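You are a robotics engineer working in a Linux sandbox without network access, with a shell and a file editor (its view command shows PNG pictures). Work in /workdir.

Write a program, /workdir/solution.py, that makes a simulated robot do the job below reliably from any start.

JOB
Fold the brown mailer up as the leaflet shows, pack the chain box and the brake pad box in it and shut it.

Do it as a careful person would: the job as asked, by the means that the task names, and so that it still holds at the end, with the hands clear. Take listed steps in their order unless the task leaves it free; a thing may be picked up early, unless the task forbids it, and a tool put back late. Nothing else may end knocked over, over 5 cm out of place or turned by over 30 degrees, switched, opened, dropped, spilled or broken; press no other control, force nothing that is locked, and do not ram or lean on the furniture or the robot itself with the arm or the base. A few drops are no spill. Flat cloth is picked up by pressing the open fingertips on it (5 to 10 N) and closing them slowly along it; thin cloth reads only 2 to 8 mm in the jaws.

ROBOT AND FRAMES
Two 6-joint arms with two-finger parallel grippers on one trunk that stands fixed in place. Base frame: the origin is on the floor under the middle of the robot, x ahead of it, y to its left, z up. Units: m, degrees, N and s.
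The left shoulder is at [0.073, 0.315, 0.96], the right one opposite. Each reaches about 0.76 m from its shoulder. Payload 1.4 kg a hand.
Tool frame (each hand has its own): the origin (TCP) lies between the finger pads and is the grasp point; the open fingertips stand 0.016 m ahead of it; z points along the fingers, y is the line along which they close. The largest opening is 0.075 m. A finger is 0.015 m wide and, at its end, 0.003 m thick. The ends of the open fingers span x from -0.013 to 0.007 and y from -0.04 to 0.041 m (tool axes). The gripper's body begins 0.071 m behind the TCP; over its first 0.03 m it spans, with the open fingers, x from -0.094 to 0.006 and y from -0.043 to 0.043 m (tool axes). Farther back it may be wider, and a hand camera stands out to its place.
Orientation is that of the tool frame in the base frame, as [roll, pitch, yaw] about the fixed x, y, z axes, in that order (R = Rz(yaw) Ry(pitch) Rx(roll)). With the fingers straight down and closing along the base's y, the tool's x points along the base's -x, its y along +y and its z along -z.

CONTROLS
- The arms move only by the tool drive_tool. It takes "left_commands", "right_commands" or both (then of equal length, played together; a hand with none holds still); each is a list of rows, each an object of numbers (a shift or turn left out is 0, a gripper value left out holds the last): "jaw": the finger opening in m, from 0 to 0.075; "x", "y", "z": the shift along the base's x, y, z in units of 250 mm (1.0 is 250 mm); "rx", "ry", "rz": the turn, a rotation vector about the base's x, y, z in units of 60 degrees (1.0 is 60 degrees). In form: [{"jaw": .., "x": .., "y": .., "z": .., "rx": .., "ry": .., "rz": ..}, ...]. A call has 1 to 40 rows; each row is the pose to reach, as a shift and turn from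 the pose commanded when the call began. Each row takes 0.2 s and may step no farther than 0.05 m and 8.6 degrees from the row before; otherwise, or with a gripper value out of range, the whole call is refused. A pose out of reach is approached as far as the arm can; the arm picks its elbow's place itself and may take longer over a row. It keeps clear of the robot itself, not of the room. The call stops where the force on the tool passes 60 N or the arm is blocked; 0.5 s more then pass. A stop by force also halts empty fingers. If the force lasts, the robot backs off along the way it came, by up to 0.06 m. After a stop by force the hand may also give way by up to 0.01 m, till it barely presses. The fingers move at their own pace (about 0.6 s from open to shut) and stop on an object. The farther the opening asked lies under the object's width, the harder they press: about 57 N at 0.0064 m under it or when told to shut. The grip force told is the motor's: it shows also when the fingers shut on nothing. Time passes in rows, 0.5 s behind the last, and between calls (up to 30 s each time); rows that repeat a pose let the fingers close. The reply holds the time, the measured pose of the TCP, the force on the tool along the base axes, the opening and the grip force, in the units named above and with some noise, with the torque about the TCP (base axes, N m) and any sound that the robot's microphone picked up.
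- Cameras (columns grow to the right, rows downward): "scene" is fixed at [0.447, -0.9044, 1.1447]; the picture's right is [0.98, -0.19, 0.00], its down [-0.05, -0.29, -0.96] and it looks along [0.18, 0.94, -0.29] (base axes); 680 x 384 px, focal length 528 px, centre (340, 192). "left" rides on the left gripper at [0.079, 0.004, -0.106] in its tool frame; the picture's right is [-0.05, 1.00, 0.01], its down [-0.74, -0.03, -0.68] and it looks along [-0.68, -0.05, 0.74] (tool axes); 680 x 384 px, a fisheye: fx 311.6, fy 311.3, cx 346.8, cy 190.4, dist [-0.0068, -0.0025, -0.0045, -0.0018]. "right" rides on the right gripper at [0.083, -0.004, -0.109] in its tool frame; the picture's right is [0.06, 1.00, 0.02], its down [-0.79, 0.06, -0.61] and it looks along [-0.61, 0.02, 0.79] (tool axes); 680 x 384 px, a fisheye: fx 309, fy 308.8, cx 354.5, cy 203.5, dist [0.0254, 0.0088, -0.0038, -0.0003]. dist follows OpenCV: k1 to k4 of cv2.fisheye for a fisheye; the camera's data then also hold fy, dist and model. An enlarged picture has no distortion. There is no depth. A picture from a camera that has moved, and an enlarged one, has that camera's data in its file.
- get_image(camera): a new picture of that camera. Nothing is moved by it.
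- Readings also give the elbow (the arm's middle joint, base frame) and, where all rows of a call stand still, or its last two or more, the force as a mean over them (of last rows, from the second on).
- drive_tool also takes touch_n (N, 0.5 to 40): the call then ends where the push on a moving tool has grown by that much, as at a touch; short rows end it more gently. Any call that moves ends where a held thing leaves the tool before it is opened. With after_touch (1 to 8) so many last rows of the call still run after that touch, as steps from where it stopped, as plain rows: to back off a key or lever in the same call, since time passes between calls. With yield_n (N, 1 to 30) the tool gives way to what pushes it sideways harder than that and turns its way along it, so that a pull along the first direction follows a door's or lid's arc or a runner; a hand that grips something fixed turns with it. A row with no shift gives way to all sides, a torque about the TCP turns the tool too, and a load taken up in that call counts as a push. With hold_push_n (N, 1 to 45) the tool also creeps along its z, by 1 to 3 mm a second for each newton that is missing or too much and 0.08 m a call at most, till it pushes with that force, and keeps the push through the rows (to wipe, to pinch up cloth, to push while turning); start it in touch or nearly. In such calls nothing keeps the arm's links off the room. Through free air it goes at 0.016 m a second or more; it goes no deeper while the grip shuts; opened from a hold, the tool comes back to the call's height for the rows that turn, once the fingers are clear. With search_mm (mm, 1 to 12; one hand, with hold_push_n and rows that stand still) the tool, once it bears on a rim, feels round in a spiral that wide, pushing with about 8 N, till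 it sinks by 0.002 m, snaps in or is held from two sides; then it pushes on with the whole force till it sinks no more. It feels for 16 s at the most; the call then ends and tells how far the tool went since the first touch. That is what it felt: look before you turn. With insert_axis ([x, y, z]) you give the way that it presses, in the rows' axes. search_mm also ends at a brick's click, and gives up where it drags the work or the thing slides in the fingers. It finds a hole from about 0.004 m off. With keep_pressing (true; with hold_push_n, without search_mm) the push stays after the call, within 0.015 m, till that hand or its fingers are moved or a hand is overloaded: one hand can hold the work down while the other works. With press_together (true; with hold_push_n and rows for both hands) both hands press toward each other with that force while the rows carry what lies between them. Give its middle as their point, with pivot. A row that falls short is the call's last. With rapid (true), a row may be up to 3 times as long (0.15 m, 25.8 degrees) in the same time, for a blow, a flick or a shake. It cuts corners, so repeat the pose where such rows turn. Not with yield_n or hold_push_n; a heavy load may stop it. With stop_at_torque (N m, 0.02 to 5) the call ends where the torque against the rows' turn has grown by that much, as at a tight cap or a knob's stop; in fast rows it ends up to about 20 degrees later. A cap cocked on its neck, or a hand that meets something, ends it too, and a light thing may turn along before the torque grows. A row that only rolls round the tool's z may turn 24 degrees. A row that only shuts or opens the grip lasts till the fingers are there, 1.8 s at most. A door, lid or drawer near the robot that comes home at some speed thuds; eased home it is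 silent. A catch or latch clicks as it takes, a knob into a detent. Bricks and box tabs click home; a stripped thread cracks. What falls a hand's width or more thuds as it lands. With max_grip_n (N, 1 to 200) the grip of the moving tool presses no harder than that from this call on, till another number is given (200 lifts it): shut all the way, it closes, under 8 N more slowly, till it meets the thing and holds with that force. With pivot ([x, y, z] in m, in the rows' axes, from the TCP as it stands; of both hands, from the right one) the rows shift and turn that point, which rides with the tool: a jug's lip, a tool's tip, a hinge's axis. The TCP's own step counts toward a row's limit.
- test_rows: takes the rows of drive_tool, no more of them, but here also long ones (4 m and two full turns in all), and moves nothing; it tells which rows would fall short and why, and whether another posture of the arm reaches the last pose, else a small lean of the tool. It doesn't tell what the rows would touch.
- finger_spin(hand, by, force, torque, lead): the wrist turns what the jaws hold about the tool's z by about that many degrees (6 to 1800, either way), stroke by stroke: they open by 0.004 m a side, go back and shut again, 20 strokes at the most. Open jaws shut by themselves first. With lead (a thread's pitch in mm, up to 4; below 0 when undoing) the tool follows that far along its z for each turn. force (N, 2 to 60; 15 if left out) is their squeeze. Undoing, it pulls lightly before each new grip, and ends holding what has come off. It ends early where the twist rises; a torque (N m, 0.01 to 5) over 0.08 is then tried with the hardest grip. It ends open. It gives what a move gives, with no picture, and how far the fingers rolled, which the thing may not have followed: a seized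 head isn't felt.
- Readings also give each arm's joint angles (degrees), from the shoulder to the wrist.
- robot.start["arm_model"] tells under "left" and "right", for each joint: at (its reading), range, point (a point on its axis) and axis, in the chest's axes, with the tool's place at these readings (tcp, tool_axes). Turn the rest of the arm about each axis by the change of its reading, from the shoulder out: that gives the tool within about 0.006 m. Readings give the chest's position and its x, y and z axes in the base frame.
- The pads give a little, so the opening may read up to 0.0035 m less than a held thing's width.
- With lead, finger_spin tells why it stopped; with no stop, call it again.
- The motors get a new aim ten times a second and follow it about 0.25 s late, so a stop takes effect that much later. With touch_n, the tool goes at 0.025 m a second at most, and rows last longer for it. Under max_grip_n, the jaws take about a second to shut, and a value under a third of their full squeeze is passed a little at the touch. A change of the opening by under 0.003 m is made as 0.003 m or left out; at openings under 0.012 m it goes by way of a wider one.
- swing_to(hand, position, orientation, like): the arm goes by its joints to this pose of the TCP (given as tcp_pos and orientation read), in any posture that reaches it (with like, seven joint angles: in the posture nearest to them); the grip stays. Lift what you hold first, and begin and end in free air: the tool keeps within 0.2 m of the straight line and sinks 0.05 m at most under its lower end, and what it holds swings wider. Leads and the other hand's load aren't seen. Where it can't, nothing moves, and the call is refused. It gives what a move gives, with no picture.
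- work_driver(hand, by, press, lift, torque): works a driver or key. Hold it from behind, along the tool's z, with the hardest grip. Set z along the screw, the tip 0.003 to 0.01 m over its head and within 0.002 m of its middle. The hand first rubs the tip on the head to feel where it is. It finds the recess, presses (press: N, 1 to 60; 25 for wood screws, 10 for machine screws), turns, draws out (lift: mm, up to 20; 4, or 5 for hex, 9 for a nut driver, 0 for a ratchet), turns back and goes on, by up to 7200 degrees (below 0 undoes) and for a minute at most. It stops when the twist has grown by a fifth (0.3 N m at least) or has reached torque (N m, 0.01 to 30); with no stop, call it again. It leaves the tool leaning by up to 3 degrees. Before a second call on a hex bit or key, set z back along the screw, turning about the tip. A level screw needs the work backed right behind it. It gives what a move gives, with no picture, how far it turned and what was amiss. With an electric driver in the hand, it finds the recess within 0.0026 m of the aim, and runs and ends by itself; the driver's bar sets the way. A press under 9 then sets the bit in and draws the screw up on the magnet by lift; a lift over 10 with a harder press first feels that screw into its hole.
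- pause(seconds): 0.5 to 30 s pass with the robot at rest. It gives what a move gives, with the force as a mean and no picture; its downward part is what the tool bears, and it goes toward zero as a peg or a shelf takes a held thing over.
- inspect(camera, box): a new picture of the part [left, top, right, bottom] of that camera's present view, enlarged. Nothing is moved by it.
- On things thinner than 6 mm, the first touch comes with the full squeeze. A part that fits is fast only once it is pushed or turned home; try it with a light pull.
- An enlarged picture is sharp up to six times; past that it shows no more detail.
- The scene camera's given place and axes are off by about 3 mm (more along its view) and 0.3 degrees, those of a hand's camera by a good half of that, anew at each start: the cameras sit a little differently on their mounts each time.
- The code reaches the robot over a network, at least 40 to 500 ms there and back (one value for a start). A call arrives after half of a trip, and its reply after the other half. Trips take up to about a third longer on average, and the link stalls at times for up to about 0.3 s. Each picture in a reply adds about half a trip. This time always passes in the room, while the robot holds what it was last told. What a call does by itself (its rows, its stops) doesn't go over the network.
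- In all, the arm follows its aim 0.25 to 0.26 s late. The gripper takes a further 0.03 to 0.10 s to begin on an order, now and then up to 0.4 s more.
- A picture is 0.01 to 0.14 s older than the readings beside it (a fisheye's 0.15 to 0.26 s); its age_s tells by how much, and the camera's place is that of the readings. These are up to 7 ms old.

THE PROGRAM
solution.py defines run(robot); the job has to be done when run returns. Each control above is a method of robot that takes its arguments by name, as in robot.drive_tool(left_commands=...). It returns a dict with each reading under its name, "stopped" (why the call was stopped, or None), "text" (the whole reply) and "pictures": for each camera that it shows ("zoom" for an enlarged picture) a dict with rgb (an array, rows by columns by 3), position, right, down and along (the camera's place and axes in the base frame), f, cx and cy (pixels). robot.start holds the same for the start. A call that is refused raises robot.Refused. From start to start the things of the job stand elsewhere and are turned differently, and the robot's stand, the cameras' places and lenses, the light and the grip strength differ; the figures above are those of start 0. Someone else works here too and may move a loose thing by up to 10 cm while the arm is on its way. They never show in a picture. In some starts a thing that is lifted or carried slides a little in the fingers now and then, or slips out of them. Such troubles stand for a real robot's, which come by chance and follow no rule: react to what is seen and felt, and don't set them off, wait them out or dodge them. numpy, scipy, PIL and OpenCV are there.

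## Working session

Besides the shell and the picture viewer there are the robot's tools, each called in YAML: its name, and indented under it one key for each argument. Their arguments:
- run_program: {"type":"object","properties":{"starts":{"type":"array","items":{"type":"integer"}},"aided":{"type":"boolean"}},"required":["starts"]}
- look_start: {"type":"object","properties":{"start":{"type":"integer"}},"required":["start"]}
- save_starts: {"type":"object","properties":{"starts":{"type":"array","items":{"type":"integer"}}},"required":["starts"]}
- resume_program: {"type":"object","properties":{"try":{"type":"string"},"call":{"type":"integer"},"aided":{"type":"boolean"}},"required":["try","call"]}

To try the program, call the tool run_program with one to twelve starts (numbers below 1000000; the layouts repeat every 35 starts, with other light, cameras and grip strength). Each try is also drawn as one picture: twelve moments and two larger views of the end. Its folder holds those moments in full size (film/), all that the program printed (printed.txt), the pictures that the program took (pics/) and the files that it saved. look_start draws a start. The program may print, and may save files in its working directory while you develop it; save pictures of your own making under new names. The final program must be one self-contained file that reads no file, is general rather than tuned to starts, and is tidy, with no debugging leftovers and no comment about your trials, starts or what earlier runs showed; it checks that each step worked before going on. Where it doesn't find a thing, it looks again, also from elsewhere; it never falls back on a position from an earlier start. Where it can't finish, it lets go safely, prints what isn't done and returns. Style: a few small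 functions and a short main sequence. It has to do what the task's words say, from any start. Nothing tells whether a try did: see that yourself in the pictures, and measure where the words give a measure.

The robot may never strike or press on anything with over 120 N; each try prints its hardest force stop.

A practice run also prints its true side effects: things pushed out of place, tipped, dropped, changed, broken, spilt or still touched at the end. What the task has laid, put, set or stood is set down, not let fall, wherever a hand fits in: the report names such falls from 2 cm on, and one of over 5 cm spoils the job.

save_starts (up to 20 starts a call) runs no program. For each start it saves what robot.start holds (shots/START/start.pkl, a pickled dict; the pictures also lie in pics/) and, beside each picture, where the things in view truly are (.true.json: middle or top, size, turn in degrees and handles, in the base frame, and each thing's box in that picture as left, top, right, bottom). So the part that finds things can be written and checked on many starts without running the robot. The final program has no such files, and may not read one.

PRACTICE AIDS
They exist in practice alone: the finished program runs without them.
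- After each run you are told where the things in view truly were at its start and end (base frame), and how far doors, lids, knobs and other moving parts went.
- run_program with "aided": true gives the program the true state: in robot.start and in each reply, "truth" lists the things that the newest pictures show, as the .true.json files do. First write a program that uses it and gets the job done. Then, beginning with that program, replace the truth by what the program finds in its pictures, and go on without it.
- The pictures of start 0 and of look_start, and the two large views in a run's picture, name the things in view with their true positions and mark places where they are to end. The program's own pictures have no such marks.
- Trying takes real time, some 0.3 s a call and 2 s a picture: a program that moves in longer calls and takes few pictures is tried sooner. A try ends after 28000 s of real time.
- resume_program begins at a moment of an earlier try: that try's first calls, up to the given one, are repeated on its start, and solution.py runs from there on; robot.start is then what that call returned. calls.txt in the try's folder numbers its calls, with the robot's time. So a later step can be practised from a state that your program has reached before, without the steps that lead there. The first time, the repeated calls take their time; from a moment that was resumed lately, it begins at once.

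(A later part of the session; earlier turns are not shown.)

run_program:
  starts: [2,3,4,5,6,8,9,11,12,14]
  aided: true

```text
start 2: the program ran to its end; ended at 1539 s after 637 calls; force stops 0; side effects: none; picture: runs/077_start2/film.png
truly, at the start (base frame, m): brown mailer middle [0.451, 0.057, 0.747], turned -143.0 degrees; chain box middle [0.358, 0.427, 0.755], turned -54.0 degrees; brown mailer inside top [0.453, 0.054, 0.749], turned -143.0 degrees; brake pad box middle [0.396, -0.233, 0.755], turned -115.0 degrees; brown mailer right inner wall middle [0.295, -0.058, 0.747], turned to 0.0 degrees (shut 90.0, open 0.0); brown mailer right wall top middle [0.322, -0.038, 0.747], turned to 0.0 degrees (shut 90.0, open 0.0); brown mailer right outer wall middle [0.351, -0.017, 0.747], turned to -0.0 degrees (shut 90.0, open 0.0); brown mailer right back ear middle [0.41, -0.078, 0.747], turned to 0.0 degrees (shut 90.0, open 0.0); brown mailer front wall middle [0.4, 0.126, 0.747], turned to 0.0 degrees (shut 90.0, open 0.0); brown mailer right front ear middle [0.31, 0.057, 0.747], turned to -0.0 degrees (shut 90.0, open 0.0); brown mailer left front ear middle [0.492, 0.192, 0.747], turned to -0.0 degrees (shut 90.0, open 0.0); brown mailer right lid wing middle [0.467, -0.142, 0.747], turned to 0.0 degrees (shut 90.0, open 0.0); brown mailer back wall middle [0.502, -0.012, 0.747], turned to -0.0 degrees (shut 90.0, open 0.0); brown mailer left outer wall middle [0.551, 0.132, 0.747], turned to -0.0 degrees (shut 90.0, open 0.0); brown mailer lid middle [0.552, -0.079, 0.747], turned to -0.0 degrees (shut 90.0, open 0.0); brown mailer left wall top middle [0.579, 0.152, 0.747], turned to 0.0 degrees (shut 90.0, open 0.0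)
truly, at the end (base frame, m): brown mailer middle [0.416, 0.002, 0.747], turned -86.0 degrees; chain box middle [0.432, 0.002, 0.758], turned -87.0 degrees; brown mailer inside top [0.42, 0.003, 0.749], turned -86.0 degrees; brake pad box middle [0.432, 0.006, 0.777], turned -86.0 degrees; brown mailer left wall top middle [0.41, 0.092, 0.811], turned to 80.8 degrees (shut 90.0, open 0.0); brown mailer left outer wall middle [0.41, 0.096, 0.779], turned to 89.6 degrees (shut 90.0, open 0.0); brown mailer left inner wall middle [0.41, 0.089, 0.78], turned to 98.5 degrees (shut 90.0, open 0.0); brown mailer left lid wing middle [0.412, 0.082, 0.785], turned to 94.4 degrees (shut 90.0, open 0.0); brown mailer right wall top middle [0.422, -0.088, 0.811], turned to 81.3 degrees (shut 90.0, open 0.0); brown mailer right outer wall middle [0.422, -0.091, 0.779], turned to 89.6 degrees (shut 90.0, open 0.0); brown mailer right lid wing middle [0.422, -0.078, 0.785], turned to 94.4 degrees (shut 90.0, open 0.0); brown mailer right inner wall middle [0.422, -0.084, 0.78], turned to 97.9 degrees (shut 90.0, open 0.0); brown mailer lid middle [0.416, 0.002, 0.808], turned to 91.4 degrees (shut 90.0, open 0.0); brown mailer tuck flap middle [0.365, -0.001, 0.777], turned to 88.2 degrees (shut 90.0, open 0.0); brown mailer front wall middle [0.362, -0.001, 0.778], turned to 89.2 degrees (shut 90.0, open 0.0); brown mailer back wall middle [0.469, 0.006, 0.779], turned to 91.2 degrees (shut 90.0, open 0.0)
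truly, parts that move: brown mailer right inner wall turns from 90 (shut) to 0 (open) degrees: 0 at the start, 0 to 109 on the way, 97.9 at the end; brown mailer right wall top turns from 90 (shut) to 0 (open) degrees: 0 at the start, -0.3 to 89.3 on the way, 81.3 at the end; brown mailer right outer wall turns from 90 (shut) to 0 (open) degrees: -0 at the start, -0 to 91.5 on the way, 89.6 at the end; brown mailer right back ear turns from 90 (shut) to 0 (open) degrees: 0 at the start, -9.3 to 138 on the way, 89.5 at the end; brown mailer front wall turns from 90 (shut) to 0 (open) degrees: 0 at the start, 0 to 143.6 on the way, 89.2 at the end; brown mailer right front ear turns from 90 (shut) to 0 (open) degrees: -0 at the start, -20 to 143.5 on the way, 89.5 at the end; brown mailer left front ear turns from 90 (shut) to 0 (open) degrees: -0 at the start, -20 to 145 on the way, 89.5 at the end; brown mailer right lid wing turns from 90 (shut) to 0 (open) degrees: 0 at the start, -18.2 to 158.3 on the way, 94.4 at the end
reached S19 @637

start 3: the program ran to its end; ended at 1410 s after 739 calls; force stops 0; side effects: none; picture: runs/077_start3/film.png
truly, at the start (base frame, m): brown mailer middle [0.366, 0.126, 0.748], turned -100.0 degrees; chain box middle [0.318, 0.404, 0.756], turned 24.0 degrees; brown mailer inside top [0.37, 0.125, 0.75], turned -100.0 degrees; brake pad box middle [0.391, -0.164, 0.755], turned 44.0 degrees; brown mailer right front ear middle [0.264, 0.028, 0.748], turned to -0.0 degrees (shut 90.0, open 0.0); brown mailer right wall top middle [0.339, -0.032, 0.748], turned to 0.0 degrees (shut 90.0, open 0.0); brown mailer right inner wall middle [0.333, -0.065, 0.748], turned to 0.0 degrees (shut 90.0,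 open 0.0); brown mailer right outer wall middle [0.345, 0.003, 0.748], turned to -0.0 degrees (shut 90.0, open 0.0); brown mailer right back ear middle [0.43, 0.0, 0.748], turned to 0.0 degrees (shut 90.0, open 0.0); brown mailer left front ear middle [0.303, 0.252, 0.748], turned to -0.0 degrees (shut 90.0, open 0.0); brown mailer front wall middle [0.282, 0.14, 0.748], turned to 0.0 degrees (shut 90.0, open 0.0); brown mailer left outer wall middle [0.387, 0.249, 0.748], turned to -0.0 degrees (shut 90.0, open 0.0); brown mailer left wall top middle [0.393, 0.283, 0.748], turned to 0.0 degrees (shut 90.0, open 0.0); brown mailer left inner wall middle [0.399, 0.317, 0.748], turned to 0.0 degrees (shut 90.0, open 0.0); brown mailer back wall middle [0.451, 0.111, 0.748], turned to -0.0 degrees (shut 90.0, open 0.0); brown mailer left back ear middle [0.468, 0.224, 0.748], turned to 0.0 degrees (shut 90.0, open 0.0)
truly, at the end (base frame, m): brown mailer middle [0.481, -0.054, 0.748], turned -74.0 degrees; chain box middle [0.49, -0.046, 0.759], turned -76.0 degrees; brown mailer inside top [0.485, -0.053, 0.75], turned -74.0 degrees; brake pad box middle [0.485, -0.044, 0.777], turned 104.0 degrees; brown mailer left lid wing middle [0.456, 0.022, 0.824], turned to 94.4 degrees (shut 90.0, open 0.0); brown mailer left wall top middle [0.455, 0.032, 0.812], turned to 86.1 degrees (shut 90.0, open 0.0); brown mailer left outer wall middle [0.454, 0.036, 0.78], turned to 89.6 degrees (shut 90.0, open 0.0); brown mailer left inner wall middle [0.456, 0.029, 0.781], turned to 93.4 degrees (shut 90.0, open 0.0); brown mailer lid middle [0.492, -0.051, 0.842], turned to 53.8 degrees (shut 90.0, open 0.0); brown mailer tuck flap middle [0.426, -0.07, 0.866], turned to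 50.5 degrees (shut 90.0, open 0.0); brown mailer back wall middle [0.533, -0.039, 0.78], turned to 89.9 degrees (shut 90.0, open 0.0); brown mailer front wall middle [0.429, -0.069, 0.78], turned to 90.6 degrees (shut 90.0, open 0.0); brown mailer right lid wing middle [0.502, -0.132, 0.824], turned to 94.1 degrees (shut 90.0, open 0.0); brown mailer right wall top middle [0.506, -0.141, 0.811], turned to 89.5 degrees (shut 90.0, open 0.0); brown mailer right outer wall middle [0.507, -0.144, 0.78], turned to 89.6 degrees (shut 90.0, open 0.0); mailer leaflet middle [0.841, 0.141, 0.88], turned -85.0 degrees
truly, parts that move: brown mailer right front ear turns from 90 (shut) to 0 (open) degrees: -0 at the start, -11.4 to 144.4 on the way, 89.5 at the end; brown mailer right wall top turns from 90 (shut) to 0 (open) degrees: 0 at the start, -0.2 to 97.5 on the way, 89.5 at the end; brown mailer right inner wall turns from 90 (shut) to 0 (open) degrees: 0 at the start, 0 to 110.7 on the way, 89.9 at the end; brown mailer right outer wall turns from 90 (shut) to 0 (open) degrees: -0 at the start, -0 to 91.2 on the way, 89.6 at the end; brown mailer right back ear turns from 90 (shut) to 0 (open) degrees: 0 at the start, -9.3 to 139.8 on the way, 89.5 at the end; brown mailer left front ear turns from 90 (shut) to 0 (open) degrees: -0 at the start, -11.4 to 144 on the way, 89.5 at the end; brown mailer front wall turns from 90 (shut) to 0 (open) degrees: 0 at the start, 0 to 140.4 on the way, 90.6 at the end; brown mailer left outer wall turns from 90 (shut) to 0 (open) degrees: -0 at the start, -1.7 to 90.5 on the way, 89.6 at the end
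FAILED S18 shutting the lid @739

start 4: the program ran to its end; ended at 1217 s after 610 calls; force stops 0; side effects: none; picture: runs/077_start4/film.png
truly, at the start (base frame, m): brown mailer middle [0.471, 0.008, 0.748], turned -140.0 degrees; chain box middle [0.49, 0.37, 0.756], turned -120.0 degrees; brown mailer inside top [0.474, 0.005, 0.749], turned -140.0 degrees; brake pad box middle [0.481, -0.361, 0.755], turned 24.0 degrees; brown mailer right inner wall middle [0.322, -0.116, 0.748], turned to -0.0 degrees (shut 90.0, open 0.0); brown mailer right lid wing middle [0.499, -0.19, 0.748], turned to 0.0 degrees (shut 90.0, open 0.0)
truly, at the end (base frame, m): brown mailer middle [0.425, 0.001, 0.748], turned -85.0 degrees; chain box middle [0.441, -0.001, 0.759], turned 93.0 degrees; brown mailer inside top [0.429, 0.001, 0.749], turned -85.0 degrees; brake pad box middle [0.434, 0.008, 0.777], turned 94.0 degrees; brown mailer left wall top middle [0.418, 0.091, 0.811], turned to 84.3 degrees (shut 90.0, open 0.0); brown mailer left outer wall middle [0.418, 0.094, 0.779], turned to 89.6 degrees (shut 90.0, open 0.0); brown mailer left inner wall middle [0.418, 0.087, 0.78], turned to 95.7 degrees (shut 90.0, open 0.0); brown mailer left lid wing middle [0.42, 0.081, 0.785], turned to 93.8 degrees (shut 90.0, open 0.0); brown mailer right wall top middle [0.433, -0.089, 0.811], turned to 81.2 degrees (shut 90.0, open 0.0); brown mailer right lid wing middle [0.433, -0.08, 0.785], turned to 92.3 degrees (shut 90.0, open 0.0); brown mailer right outer wall middle [0.433, -0.092, 0.779], turned to 89.6 degrees (shut 90.0, open 0.0); brown mailer right inner wall middle [0.432, -0.085, 0.781], turned to 98.0 degrees (shut 90.0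, open 0.0); brown mailer lid middle [0.426, 0.001, 0.808], turned to 91.4 degrees (shut 90.0, open 0.0); brown mailer tuck flap middle [0.374, -0.003, 0.778], turned to 88.2 degrees (shut 90.0, open 0.0); brown mailer front wall middle [0.371, -0.004, 0.779], turned to 89.3 degrees (shut 90.0, open 0.0); brown mailer back wall middle [0.479, 0.005, 0.779], turned to 91.1 degrees (shut 90.0, open 0.0)
truly, parts that move: brown mailer right inner wall turns from 90 (shut) to 0 (open) degrees: -0 at the start, -0.3 to 111.3 on the way, 98 at the end; brown mailer right lid wing turns from 90 (shut) to 0 (open) degrees: 0 at the start, -18.6 to 161 on the way, 92.3 at the end; brown mailer right back ear turns from 90 (shut) to 0 (open) degrees: 0 at the start, -8.6 to 137.3 on the way, 89.5 at the end; brown mailer right wall top turns from 90 (shut) to 0 (open) degrees: -0 at the start, -0.3 to 90.9 on the way, 81.2 at the end; brown mailer right outer wall turns from 90 (shut) to 0 (open) degrees: -0 at the start, -0.6 to 91.2 on the way, 89.6 at the end; brown mailer front wall turns from 90 (shut) to 0 (open) degrees: 0 at the start, 0 to 140.9 on the way, 89.3 at the end; brown mailer right front ear turns from 90 (shut) to 0 (open) degrees: -0 at the start, -12.5 to 145.8 on the way, 89.5 at the end; brown mailer left front ear turns from 90 (shut) to 0 (open) degrees: -0 at the start, -12.5 to 142.2 on the way, 89.5 at the end
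reached S19 @610

start 5: the program ran to its end; ended at 1358 s after 664 calls; force stops 0; side effects: none; picture: runs/077_start5/film.png
truly, at the start (base frame, m): brown mailer middle [0.462, 0.05, 0.735], turned -74.0 degrees; chain box middle [0.402, 0.417, 0.743], turned 90.0 degrees; brown mailer inside top [0.466, 0.052, 0.737], turned -74.0 degrees; brake pad box middle [0.426, -0.32, 0.742], turned 96.0 degrees; brown mailer left front ear middle [0.35, 0.137, 0.735], turned to -0.0 degrees (shut 90.0, open 0.0); brown mailer left outer wall middle [0.428, 0.171, 0.735], turned to -0.0 degrees (shut 90.0, open 0.0); brown mailer front wall middle [0.38, 0.027, 0.735], turned to 0.0 degrees (shut 90.0, open 0.0); brown mailer left wall top middle [0.419, 0.204, 0.735], turned to 0.0 degrees (shut 90.0, open 0.0); brown mailer left inner wall middle [0.409, 0.237, 0.735], turned to 0.0 degrees (shut 90.0, open 0.0); brown mailer right front ear middle [0.412, -0.082, 0.735], turned to -0.0 degrees (shut 90.0, open 0.0); brown mailer left back ear middle [0.512, 0.183, 0.735], turned to 0.0 degrees (shut 90.0, open 0.0); brown mailer right outer wall middle [0.496, -0.07, 0.735], turned to -0.0 degrees (shut 90.0, open 0.0); brown mailer back wall middle [0.545, 0.074, 0.735], turned to -0.0 degrees (shut 90.0, open 0.0); brown mailer right wall top middle [0.505, -0.103, 0.735], turned to 0.0 degrees (shut 90.0, open 0.0); brown mailer right inner wall middle [0.515, -0.136, 0.735], turned to 0.0 degrees (shut 90.0, open 0.0); brown mailer left lid wing middle [0.597, 0.198, 0.735], turned to 0.0 degrees (shut 90.0, open 0.0)
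truly, at the end (base frame, m): brown mailer middle [0.428, 0.015, 0.735], turned -82.0 degrees; chain box middle [0.445, 0.016, 0.746], turned -83.0 degrees; brown mailer inside top [0.432, 0.015, 0.737], turned -82.0 degrees; brake pad box middle [0.437, 0.02, 0.764], turned 99.0 degrees; brown mailer left wall top middle [0.415, 0.104, 0.798], turned to 87.9 degrees (shut 90.0, open 0.0); brown mailer left outer wall middle [0.415, 0.107, 0.767], turned to 89.6 degrees (shut 90.0, open 0.0); brown mailer left inner wall middle [0.416, 0.1, 0.767], turned to 91.4 degrees (shut 90.0, open 0.0); brown mailer left lid wing middle [0.418, 0.094, 0.773], turned to 95.5 degrees (shut 90.0, open 0.0); brown mailer right wall top middle [0.441, -0.074, 0.799], turned to 80.6 degrees (shut 90.0, open 0.0); brown mailer right outer wall middle [0.441, -0.078, 0.767], turned to 89.6 degrees (shut 90.0, open 0.0); brown mailer right lid wing middle [0.441, -0.065, 0.773], turned to 93.6 degrees (shut 90.0, open 0.0); brown mailer right inner wall middle [0.44, -0.071, 0.768], turned to 98.6 degrees (shut 90.0, open 0.0); brown mailer lid middle [0.428, 0.015, 0.796], turned to 91.4 degrees (shut 90.0, open 0.0); brown mailer tuck flap middle [0.377, 0.008, 0.765], turned to 88.2 degrees (shut 90.0, open 0.0); brown mailer front wall middle [0.374, 0.007, 0.766], turned to 89.2 degrees (shut 90.0, open 0.0); brown mailer back wall middle [0.481, 0.022, 0.767], turned to 91.1 degrees (shut 90.0, open 0.0)
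truly, parts that move: brown mailer left front ear turns from 90 (shut) to 0 (open) degrees: -0 at the start, -13.9 to 142.5 on the way, 89.5 at the end; brown mailer left outer wall turns from 90 (shut) to 0 (open) degrees: -0 at the start, -1.7 to 90.4 on the way, 89.6 at the end; brown mailer front wall turns from 90 (shut) to 0 (open) degrees: 0 at the start, 0 to 141.6 on the way, 89.2 at the end; brown mailer left wall top turns from 90 (shut) to 0 (open) degrees: 0 at the start, -0.3 to 99.4 on the way, 87.9 at the end; brown mailer left inner wall turns from 90 (shut) to 0 (open) degrees: 0 at the start, -0.2 to 105.2 on the way, 91.4 at the end; brown mailer right front ear turns from 90 (shut) to 0 (open) degrees: -0 at the start, -13.9 to 144.1 on the way, 89.5 at the end; brown mailer left back ear turns from 90 (shut) to 0 (open) degrees: 0 at the start, -12.3 to 142.6 on the way, 89.5 at the end; brown mailer right outer wall turns from 90 (shut) to 0 (open) degrees: -0 at the start, -0 to 90.9 on the way, 89.6 at the end
reached S19 @664

start 6: the program ran to its end; ended at 1468 s after 656 calls; force stops 0; side effects: none; picture: runs/077_start6/film.png
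truly, at the start (base frame, m): brown mailer middle [0.375, 0.171, 0.738], turned -54.0 degrees; chain box middle [0.369, 0.47, 0.746], turned 4.0 degrees; brown mailer inside top [0.379, 0.174, 0.74], turned -54.0 degrees; brake pad box middle [0.369, -0.261, 0.745], turned 85.0 degrees; brown mailer right front ear middle [0.375, 0.03, 0.738], turned to -0.0 degrees (shut 90.0, open 0.0); brown mailer front wall middle [0.307, 0.121, 0.738], turned to 0.0 degrees (shut 90.0, open 0.0); brown mailer left outer wall middle [0.302, 0.272, 0.738], turned to -0.0 degrees (shut 90.0, open 0.0); brown mailer left wall top middle [0.281, 0.3, 0.738], turned to 0.0 degrees (shut 90.0, open 0.0); brown mailer left inner wall middle [0.261, 0.328, 0.738], turned to 0.0 degrees (shut 90.0, open 0.0); brown mailer left back ear middle [0.376, 0.313, 0.738], turned to 0.0 degrees (shut 90.0, open 0.0); brown mailer left front ear middle [0.24, 0.214, 0.738], turned to -0.0 degrees (shut 90.0, open 0.0); brown mailer right outer wall middle [0.449, 0.071, 0.738], turned to -0.0 degrees (shut 90.0, open 0.0); brown mailer right wall top middle [0.47, 0.042, 0.738], turned to 0.0 degrees (shut 90.0, open 0.0); brown mailer right inner wall middle [0.49, 0.015, 0.738], turned to 0.0 degrees (shut 90.0, open 0.0); brown mailer back wall middle [0.445, 0.222, 0.738], turned to -0.0 degrees (shut 90.0, open 0.0); brown mailer left lid wing middle [0.45, 0.357, 0.738], turned to 0.0 degrees (shut 90.0, open 0.0)
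truly, at the end (base frame, m): brown mailer middle [0.425, 0.006, 0.738], turned -88.0 degrees; chain box middle [0.442, 0.007, 0.749], turned -87.0 degrees; brown mailer inside top [0.429, 0.006, 0.74], turned -88.0 degrees; brake pad box middle [0.438, 0.009, 0.767], turned 92.0 degrees; brown mailer left wall top middle [0.421, 0.096, 0.802], turned to 80.4 degrees (shut 90.0, open 0.0); brown mailer left outer wall middle [0.421, 0.099, 0.77], turned to 89.6 degrees (shut 90.0, open 0.0); brown mailer left front ear middle [0.391, 0.095, 0.769], turned to 89.5 degrees (shut 90.0, open 0.0); brown mailer right wall top middle [0.429, -0.084, 0.802], turned to 87.2 degrees (shut 90.0, open 0.0); brown mailer left inner wall middle [0.422, 0.092, 0.772], turned to 98.8 degrees (shut 90.0, open 0.0); brown mailer left lid wing middle [0.423, 0.085, 0.776], turned to 95.9 degrees (shut 90.0, open 0.0); brown mailer left back ear middle [0.451, 0.097, 0.768], turned to 89.5 degrees (shut 90.0, open 0.0); brown mailer right outer wall middle [0.429, -0.088, 0.77], turned to 89.6 degrees (shut 90.0, open 0.0); brown mailer right lid wing middle [0.43, -0.074, 0.776], turned to 94.5 degrees (shut 90.0, open 0.0); brown mailer right inner wall middle [0.429, -0.08, 0.771], turned to 92.2 degrees (shut 90.0, open 0.0); brown mailer right front ear middle [0.398, -0.085, 0.769], turned to 89.5 degrees (shut 90.0, open 0.0); brown mailer lid middle [0.425, 0.006, 0.799], turned to 91.4 degrees (shut 90.0, open 0.0)
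truly, parts that move: brown mailer right front ear turns from 90 (shut) to 0 (open) degrees: -0 at the start, -17.5 to 143.2 on the way, 89.5 at the end; brown mailer front wall turns from 90 (shut) to 0 (open) degrees: 0 at the start, 0 to 142.7 on the way, 89.3 at the end; brown mailer left outer wall turns from 90 (shut) to 0 (open) degrees: -0 at the start, -1.4 to 90.4 on the way, 89.6 at the end; brown mailer left wall top turns from 90 (shut) to 0 (open) degrees: 0 at the start, -0.3 to 99.7 on the way, 80.4 at the end; brown mailer left inner wall turns from 90 (shut) to 0 (open) degrees: 0 at the start, -0.3 to 108.5 on the way, 98.8 at the end; brown mailer left back ear turns from 90 (shut) to 0 (open) degrees: 0 at the start, -11.9 to 140.5 on the way, 89.5 at the end; brown mailer left front ear turns from 90 (shut) to 0 (open) degrees: -0 at the start, -17.5 to 142.6 on the way, 89.5 at the end; brown mailer right outer wall turns from 90 (shut) to 0 (open) degrees: -0 at the start, -0 to 91 on the way, 89.6 at the end
reached S19 @656

start 8: the program ran to its end; ended at 1545 s after 768 calls; force stops 0; side effects: none; picture: runs/077_start8/film.png
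truly, at the start (base frame, m): brown mailer middle [0.462, 0.122, 0.732], turned -120.0 degrees; chain box middle [0.503, 0.391, 0.74], turned 71.0 degrees; brown mailer inside top [0.465, 0.12, 0.733], turned -120.0 degrees; brake pad box middle [0.515, -0.239, 0.739], turned 27.0 degrees; brown mailer left front ear middle [0.447, 0.263, 0.732], turned to -0.0 degrees (shut 90.0, open 0.0)
truly, at the end (base frame, m): brown mailer middle [0.405, -0.017, 0.732], turned -71.0 degrees; brown mailer tuck flap middle [0.352, -0.035, 0.87], turned to 0.1 degrees (shut 90.0, open 0.0); brown mailer lid middle [0.414, -0.013, 0.825], turned to 54.7 degrees (shut 90.0, open 0.0); brown mailer right lid wing middle [0.428, -0.093, 0.806], turned to 95.1 degrees (shut 90.0, open 0.0); brown mailer right wall top middle [0.435, -0.102, 0.796], turned to 77.4 degrees (shut 90.0, open 0.0); brown mailer left lid wing middle [0.376, 0.058, 0.806], turned to 94.9 degrees (shut 90.0, open 0.0); brown mailer front wall middle [0.354, -0.035, 0.763], turned to 89.6 degrees (shut 90.0, open 0.0); brown mailer right inner wall middle [0.434, -0.098, 0.765], turned to 101.8 degrees (shut 90.0, open 0.0); brown mailer right front ear middle [0.406, -0.112, 0.762], turned to 89.5 degrees (shut 90.0, open 0.0); brown mailer right outer wall middle [0.436, -0.105, 0.764], turned to 89.7 degrees (shut 90.0, open 0.0); brown mailer left wall top middle [0.375, 0.068, 0.796], turned to 80.6 degrees (shut 90.0, open 0.0); brown mailer back wall middle [0.456, 0.001, 0.764], turned to 90.8 degrees (shut 90.0, open 0.0); brown mailer left inner wall middle [0.377, 0.065, 0.765], turned to 98.7 degrees (shut 90.0, open 0.0); brown mailer left outer wall middle [0.374, 0.071, 0.764], turned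 to 89.6 degrees (shut 90.0, open 0.0); red towel middle [0.648, 0.625, 0.746], its own corners [[0.689, 0.57, 0.731], [0.738, 0.649, 0.731], [0.556, 0.648, 0.731], [0.586, 0.489, 0.731]], 35% lying open
truly, parts that move: brown mailer left front ear turns from 90 (shut) to 0 (open) degrees: -0 at the start, -10.6 to 143.6 on the way, 89.5 at the end; brown mailer right outer wall turns from 90 (shut) to 0 (open) degrees: -0 at the start, -0 to 93.8 on the way, 89.7 at the end; brown mailer right front ear turns from 90 (shut) to 0 (open) degrees: -0 at the start, -10.6 to 144.4 on the way, 89.5 at the end; brown mailer front wall turns from 90 (shut) to 0 (open) degrees: 0 at the start, 0 to 140 on the way, 89.6 at the end; brown mailer right wall top turns from 90 (shut) to 0 (open) degrees: 0 at the start, -0.2 to 81.4 on the way, 77.4 at the end; brown mailer right back ear turns from 90 (shut) to 0 (open) degrees: 0 at the start, -8.5 to 140.9 on the way, 89.5 at the end; brown mailer right inner wall turns from 90 (shut) to 0 (open) degrees: 0 at the start, 0 to 116.6 on the way, 101.8 at the end; brown mailer back wall turns from 90 (shut) to 0 (open) degrees: -0 at the start, -0 to 140.4 on the way, 90.8 at the end
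reached S19 @768

start 9: the program ran to its end; ended at 1591 s after 726 calls; force stops 0; side effects: none; picture: runs/077_start9/film.png
truly, at the start (base frame, m): brown mailer middle [0.423, -0.014, 0.733], turned -59.0 degrees; chain box middle [0.365, 0.384, 0.741], turned 170.0 degrees; brown mailer inside top [0.426, -0.012, 0.735], turned -59.0 degrees; brake pad box middle [0.393, -0.225, 0.74], turned -36.0 degrees; brown mailer left inner wall middle [0.322, 0.152, 0.733], turned to 0.0 degrees (shut 90.0, open 0.0); brown mailer left wall top middle [0.34, 0.122, 0.733], turned to 0.0 degrees (shut 90.0, open 0.0); brown mailer left outer wall middle [0.358, 0.093, 0.733], turned to -0.0 degrees (shut 90.0, open 0.0); brown mailer front wall middle [0.35, -0.058, 0.733], turned to 0.0 degrees (shut 90.0, open 0.0); brown mailer left back ear middle [0.435, 0.127, 0.733], turned to 0.0 degrees (shut 90.0, open 0.0); brown mailer right front ear middle [0.41, -0.155, 0.733], turned to -0.0 degrees (shut 90.0, open 0.0); brown mailer left front ear middle [0.292, 0.039, 0.733], turned to -0.0 degrees (shut 90.0, open 0.0); brown mailer left lid wing middle [0.513, 0.164, 0.733], turned to 0.0 degrees (shut 90.0, open 0.0); brown mailer right outer wall middle [0.488, -0.121, 0.733], turned to -0.0 degrees (shut 90.0, open 0.0); brown mailer back wall middle [0.496, 0.031, 0.733], turned to -0.0 degrees (shut 90.0, open 0.0); brown mailer right wall top middle [0.506, -0.151, 0.733], turned to 0.0 degrees (shut 90.0, open 0.0); brown mailer lid middle [0.568, 0.074, 0.733], turned to -0.0 degrees (shut 90.0, open 0.0)
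truly, at the end (base frame, m): brown mailer middle [0.402, -0.001, 0.733], turned -88.0 degrees; chain box middle [0.415, -0.001, 0.744], turned 92.0 degrees; brown mailer inside top [0.406, -0.001, 0.735], turned -88.0 degrees; brake pad box middle [0.41, 0.003, 0.762], turned 91.0 degrees; brown mailer left wall top middle [0.399, 0.09, 0.797], turned to 81.2 degrees (shut 90.0, open 0.0); brown mailer left lid wing middle [0.395, 0.08, 0.807], turned to 94.1 degrees (shut 90.0, open 0.0); brown mailer left outer wall middle [0.399, 0.093, 0.765], turned to 89.6 degrees (shut 90.0, open 0.0); brown mailer left inner wall middle [0.399, 0.086, 0.766], turned to 98.1 degrees (shut 90.0, open 0.0); brown mailer right lid wing middle [0.4, -0.082, 0.807], turned to 91.6 degrees (shut 90.0, open 0.0); brown mailer right wall top middle [0.404, -0.091, 0.797], turned to 81.1 degrees (shut 90.0, open 0.0); brown mailer right outer wall middle [0.405, -0.094, 0.765], turned to 89.6 degrees (shut 90.0, open 0.0); brown mailer right inner wall middle [0.404, -0.087, 0.766], turned to 98.2 degrees (shut 90.0, open 0.0); brown mailer tuck flap middle [0.342, -0.003, 0.849], turned to 49.5 degrees (shut 90.0, open 0.0); brown mailer lid middle [0.411, 0.0, 0.826], turned to 53.7 degrees (shut 90.0, open 0.0); brown mailer front wall middle [0.348, -0.002, 0.764], turned to 91.1 degrees (shut 90.0, open 0.0); brown mailer back wall middle [0.455, 0.001, 0.765], turned to 91.2 degrees (shut 90.0, open 0.0)
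truly, parts that move: brown mailer left inner wall turns from 90 (shut) to 0 (open) degrees: 0 at the start, 0 to 103.6 on the way, 98.1 at the end; brown mailer left wall top turns from 90 (shut) to 0 (open) degrees: 0 at the start, 0 to 99.5 on the way, 81.2 at the end; brown mailer left outer wall turns from 90 (shut) to 0 (open) degrees: -0 at the start, -1.9 to 90.4 on the way, 89.6 at the end; brown mailer front wall turns from 90 (shut) to 0 (open) degrees: 0 at the start, 0 to 144.6 on the way, 91.1 at the end; brown mailer left back ear turns from 90 (shut) to 0 (open) degrees: 0 at the start, -12.2 to 140.5 on the way, 89.5 at the end; brown mailer right front ear turns from 90 (shut) to 0 (open) degrees: -0 at the start, -22.8 to 143.6 on the way, 89.5 at the end; brown mailer left front ear turns from 90 (shut) to 0 (open) degrees: -0 at the start, -22.8 to 144.2 on the way, 89.5 at the end; brown mailer left lid wing turns from 90 (shut) to 0 (open) degrees: 0 at the start, 0 to 160 on the way, 94.1 at the end
FAILED S18 shutting the lid @726

start 11: the program ran to its end; ended at 1501 s after 714 calls; force stops 0; side effects: none; picture: runs/077_start11/film.png
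truly, at the start (base frame, m): brown mailer middle [0.388, 0.0, 0.743], turned -80.0 degrees; chain box middle [0.465, 0.323, 0.751], turned -77.0 degrees; brown mailer inside top [0.392, 0.001, 0.745], turned -80.0 degrees; brake pad box middle [0.444, -0.307, 0.75], turned -68.0 degrees; brown mailer left front ear middle [0.285, 0.097, 0.743], turned to -0.0 degrees (shut 90.0, open 0.0); brown mailer left wall top middle [0.359, 0.157, 0.743], turned to 0.0 degrees (shut 90.0, open 0.0); brown mailer left outer wall middle [0.366, 0.123, 0.743], turned to -0.0 degrees (shut 90.0, open 0.0); brown mailer left inner wall middle [0.353, 0.191, 0.743], turned to 0.0 degrees (shut 90.0, open 0.0); brown mailer left back ear middle [0.45, 0.127, 0.743], turned to 0.0 degrees (shut 90.0, open 0.0); brown mailer front wall middle [0.305, -0.015, 0.743], turned to 0.0 degrees (shut 90.0, open 0.0); brown mailer back wall middle [0.473, 0.016, 0.743], turned to -0.0 degrees (shut 90.0, open 0.0); brown mailer left lid wing middle [0.536, 0.135, 0.743], turned to 0.0 degrees (shut 90.0, open 0.0); brown mailer right front ear middle [0.326, -0.127, 0.743], turned to -0.0 degrees (shut 90.0, open 0.0); brown mailer lid middle [0.555, 0.031, 0.743], turned to -0.0 degrees (shut 90.0, open 0.0); brown mailer right outer wall middle [0.411, -0.123, 0.743], turned to -0.0 degrees (shut 90.0, open 0.0); brown mailer right back ear middle [0.492, -0.096, 0.743], turned to 0.0 degrees (shut 90.0, open 0.0)
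truly, at the end (base frame, m): brown mailer middle [0.4, 0.031, 0.743], turned -82.0 degrees; chain box middle [0.413, 0.035, 0.754], turned -82.0 degrees; brake pad box middle [0.41, 0.036, 0.772], turned 98.0 degrees; brown mailer left wall top middle [0.387, 0.12, 0.807], turned to 80.5 degrees (shut 90.0, open 0.0); brown mailer left outer wall middle [0.387, 0.123, 0.775], turned to 89.6 degrees (shut 90.0, open 0.0); brown mailer left inner wall middle [0.388, 0.116, 0.776], turned to 98.8 degrees (shut 90.0, open 0.0); brown mailer left lid wing middle [0.39, 0.11, 0.781], turned to 94.3 degrees (shut 90.0, open 0.0); brown mailer right wall top middle [0.413, -0.059, 0.807], turned to 78.7 degrees (shut 90.0, open 0.0); brown mailer right outer wall middle [0.413, -0.062, 0.775], turned to 89.7 degrees (shut 90.0, open 0.0); brown mailer right lid wing middle [0.412, -0.049, 0.781], turned to 93.7 degrees (shut 90.0, open 0.0); brown mailer right inner wall middle [0.412, -0.055, 0.777], turned to 100.5 degrees (shut 90.0, open 0.0); brown mailer right back ear middle [0.442, -0.054, 0.773], turned to 89.5 degrees (shut 90.0, open 0.0); brown mailer lid middle [0.4, 0.031, 0.804], turned to 91.4 degrees (shut 90.0, open 0.0); brown mailer tuck flap middle [0.349, 0.023, 0.774], turned to 88.2 degrees (shut 90.0, open 0.0); brown mailer front wall middle [0.346, 0.023, 0.775], turned to 89.2 degrees (shut 90.0, open 0.0); brown mailer back wall middle [0.453, 0.038, 0.775], turned to 91.2 degrees (shut 90.0, open 0.0)
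truly, parts that move: brown mailer left front ear turns from 90 (shut) to 0 (open) degrees: -0 at the start, -20.9 to 144 on the way, 89.5 at the end; brown mailer left wall top turns from 90 (shut) to 0 (open) degrees: 0 at the start, 0 to 99.7 on the way, 80.5 at the end; brown mailer left outer wall turns from 90 (shut) to 0 (open) degrees: -0 at the start, -1.9 to 90.4 on the way, 89.6 at the end; brown mailer left inner wall turns from 90 (shut) to 0 (open) degrees: 0 at the start, 0 to 109.7 on the way, 98.8 at the end; brown mailer left back ear turns from 90 (shut) to 0 (open) degrees: 0 at the start, -8.5 to 139.2 on the way, 89.5 at the end; brown mailer front wall turns from 90 (shut) to 0 (open) degrees: 0 at the start, 0 to 143.9 on the way, 89.2 at the end; brown mailer back wall turns from 90 (shut) to 0 (open) degrees: -0 at the start, -0 to 140.2 on the way, 91.2 at the end; brown mailer left lid wing turns from 90 (shut) to 0 (open) degrees: 0 at the start, 0 to 160.4 on the way, 94.3 at the end
reached S19 @714

start 12: the program ran to its end; ended at 1417 s after 621 calls; force stops 0; side effects: none; picture: runs/077_start12/film.png
truly, at the start (base frame, m): brown mailer middle [0.468, 0.126, 0.733], turned -135.0 degrees; chain box middle [0.471, 0.374, 0.741], turned 92.0 degrees; brown mailer inside top [0.471, 0.123, 0.735], turned -135.0 degrees; brake pad box middle [0.488, -0.305, 0.74], turned -13.0 degrees; brown mailer left front ear middle [0.488, 0.266, 0.733], turned to -0.0 degrees (shut 90.0, open 0.0); red towel middle [0.665, 0.615, 0.748], its own corners [[0.706, 0.559, 0.733], [0.755, 0.638, 0.733], [0.573, 0.637, 0.733], [0.603, 0.478, 0.733]], 35% lying open
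truly, at the end (base frame, m): brown mailer middle [0.518, -0.068, 0.733], turned -69.0 degrees; chain box middle [0.53, -0.062, 0.744], turned 108.0 degrees; brake pad box middle [0.522, -0.058, 0.762], turned 110.0 degrees; brown mailer right wall top middle [0.55, -0.152, 0.797], turned to 76.5 degrees (shut 90.0, open 0.0); brown mailer right lid wing middle [0.55, -0.141, 0.825], turned to 95.3 degrees (shut 90.0, open 0.0); brown mailer right outer wall middle [0.551, -0.155, 0.765], turned to 89.7 degrees (shut 90.0, open 0.0); brown mailer right inner wall middle [0.549, -0.148, 0.767], turned to 102.7 degrees (shut 90.0, open 0.0); brown mailer front wall middle [0.467, -0.087, 0.764], turned to 89.5 degrees (shut 90.0, open 0.0); brown mailer tuck flap middle [0.495, -0.077, 0.903], turned to 0.4 degrees (shut 90.0, open 0.0); brown mailer lid middle [0.539, -0.06, 0.839], turned to 35.7 degrees (shut 90.0, open 0.0); brown mailer back wall middle [0.568, -0.048, 0.765], turned to 90.4 degrees (shut 90.0, open 0.0); brown mailer left lid wing middle [0.493, 0.008, 0.825], turned to 95.9 degrees (shut 90.0, open 0.0); club jersey middle [0.839, -0.416, 0.767], its own corners (two of the hem, then the upper outer ends) [[0.758, -0.417, 0.733], [0.833, -0.394, 0.733], [0.862, -0.513, 0.733], [0.774, -0.347, 0.735]], the middle of its top edge [0.934, -0.463, 0.733], 17% lying open; brown mailer left wall top middle [0.485, 0.017, 0.796], turned to 88.0 degrees (shut 90.0, open 0.0); brown mailer left inner wall middle [0.487, 0.013, 0.765], turned to 91.4 degrees (shut 90.0, open 0.0); brown mailer left outer wall middle [0.484, 0.02, 0.765], turned to 89.6 degrees (shut 90.0, open 0.0)
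truly, parts that move: brown mailer left front ear turns from 90 (shut) to 0 (open) degrees: -0 at the start, -14 to 144.8 on the way, 89.5 at the end; brown mailer right outer wall turns from 90 (shut) to 0 (open) degrees: -0 at the start, -0 to 93.1 on the way, 89.7 at the end; brown mailer right front ear turns from 90 (shut) to 0 (open) degrees: -0 at the start, -14 to 142.9 on the way, 89.5 at the end; brown mailer right wall top turns from 90 (shut) to 0 (open) degrees: 0 at the start, -0.2 to 80.5 on the way, 76.5 at the end; brown mailer front wall turns from 90 (shut) to 0 (open) degrees: 0 at the start, 0 to 141.6 on the way, 89.5 at the end; brown mailer right back ear turns from 90 (shut) to 0 (open) degrees: 0 at the start, -8.2 to 137.7 on the way, 89.5 at the end; brown mailer right inner wall turns from 90 (shut) to 0 (open) degrees: 0 at the start, 0 to 112.4 on the way, 102.7 at the end; brown mailer back wall turns from 90 (shut) to 0 (open) degrees: -0 at the start, -0 to 140.1 on the way, 90.4 at the end
FAILED S17 folding the tuck flap @621 folding the tuck flap failed: a place is out of reach for the right hand

start 14: the program ran to its end; ended at 1191 s after 611 calls; force stops 0; side effects: none; picture: runs/077_start14/film.png
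truly, at the start (base frame, m): brown mailer middle [0.383, -0.099, 0.745], turned -51.0 degrees; chain box middle [0.36, 0.234, 0.753], turned 178.0 degrees; brown mailer inside top [0.386, -0.097, 0.746], turned -51.0 degrees; brake pad box middle [0.279, -0.382, 0.752], turned 62.0 degrees; brown mailer left inner wall middle [0.261, 0.052, 0.745], turned to 0.0 degrees (shut 90.0, open 0.0); brown mailer left wall top middle [0.283, 0.026, 0.745], turned to 0.0 degrees (shut 90.0, open 0.0); brown mailer left outer wall middle [0.305, -0.002, 0.745], turned to -0.0 degrees (shut 90.0, open 0.0); brown mailer left front ear middle [0.246, -0.063, 0.745], turned to -0.0 degrees (shut 90.0, open 0.0); brown mailer left back ear middle [0.377, 0.042, 0.745], turned to 0.0 degrees (shut 90.0, open 0.0); brown mailer right front ear middle [0.388, -0.241, 0.745], turned to -0.0 degrees (shut 90.0, open 0.0); brown mailer front wall middle [0.316, -0.153, 0.745], turned to 0.0 degrees (shut 90.0, open 0.0); brown mailer left lid wing middle [0.449, 0.089, 0.745], turned to 0.0 degrees (shut 90.0, open 0.0); brown mailer back wall middle [0.45, -0.046, 0.745], turned to -0.0 degrees (shut 90.0, open 0.0); brown mailer right outer wall middle [0.461, -0.197, 0.745], turned to -0.0 degrees (shut 90.0, open 0.0); brown mailer right wall top middle [0.483, -0.224, 0.745], turned to 0.0 degrees (shut 90.0, open 0.0); brown mailer right inner wall middle [0.504, -0.251, 0.745], turned to 0.0 degrees (shut 90.0, open 0.0)
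truly, at the end (base frame, m): brown mailer middle [0.413, 0.001, 0.745], turned -86.0 degrees; brake pad box middle [0.422, 0.006, 0.774], turned 94.0 degrees; brown mailer left wall top middle [0.406, 0.091, 0.808], turned to 81.5 degrees (shut 90.0, open 0.0); brown mailer left outer wall middle [0.406, 0.094, 0.776], turned to 89.6 degrees (shut 90.0, open 0.0); brown mailer left inner wall middle [0.406, 0.087, 0.778], turned to 97.8 degrees (shut 90.0, open 0.0); brown mailer left lid wing middle [0.408, 0.081, 0.782], turned to 94.8 degrees (shut 90.0, open 0.0); brown mailer right wall top middle [0.42, -0.089, 0.808], turned to 82.7 degrees (shut 90.0, open 0.0); brown mailer right lid wing middle [0.42, -0.079, 0.782], turned to 94.4 degrees (shut 90.0, open 0.0); brown mailer right outer wall middle [0.42, -0.092, 0.776], turned to 89.6 degrees (shut 90.0, open 0.0); brown mailer right inner wall middle [0.42, -0.085, 0.778], turned to 96.6 degrees (shut 90.0, open 0.0); brown mailer lid middle [0.413, 0.001, 0.805], turned to 91.4 degrees (shut 90.0, open 0.0); brown mailer tuck flap middle [0.362, -0.003, 0.775], turned to 88.1 degrees (shut 90.0, open 0.0); brown mailer front wall middle [0.359, -0.004, 0.776], turned to 89.3 degrees (shut 90.0, open 0.0); brown mailer back wall middle [0.466, 0.005, 0.776], turned to 91.1 degrees (shut 90.0, open 0.0); red towel middle [0.59, 0.452, 0.759], its own corners [[0.625, 0.392, 0.744], [0.682, 0.466, 0.744], [0.501, 0.482, 0.744], [0.515, 0.322, 0.744]], 35% lying open; mailer leaflet middle [0.839, -0.09, 0.876], turned -92.0 degrees
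truly, parts that move: brown mailer left inner wall turns from 90 (shut) to 0 (open) degrees: 0 at the start, -0.2 to 107.7 on the way, 97.8 at the end; brown mailer left wall top turns from 90 (shut) to 0 (open) degrees: 0 at the start, -0.3 to 99.7 on the way, 81.5 at the end; brown mailer left outer wall turns from 90 (shut) to 0 (open) degrees: -0 at the start, -1.7 to 90.4 on the way, 89.6 at the end; brown mailer left front ear turns from 90 (shut) to 0 (open) degrees: -0 at the start, -13.7 to 144.6 on the way, 89.5 at the end; brown mailer left back ear turns from 90 (shut) to 0 (open) degrees: 0 at the start, -9.1 to 140.2 on the way, 89.5 at the end; brown mailer right front ear turns from 90 (shut) to 0 (open) degrees: -0 at the start, -13.7 to 144.4 on the way, 89.5 at the end; brown mailer front wall turns from 90 (shut) to 0 (open) degrees: 0 at the start, 0 to 141.5 on the way, 89.3 at the end; brown mailer left lid wing turns from 90 (shut) to 0 (open) degrees: 0 at the start, 0 to 159.1 on the way, 94.8 at the end
reached S19 @611
```

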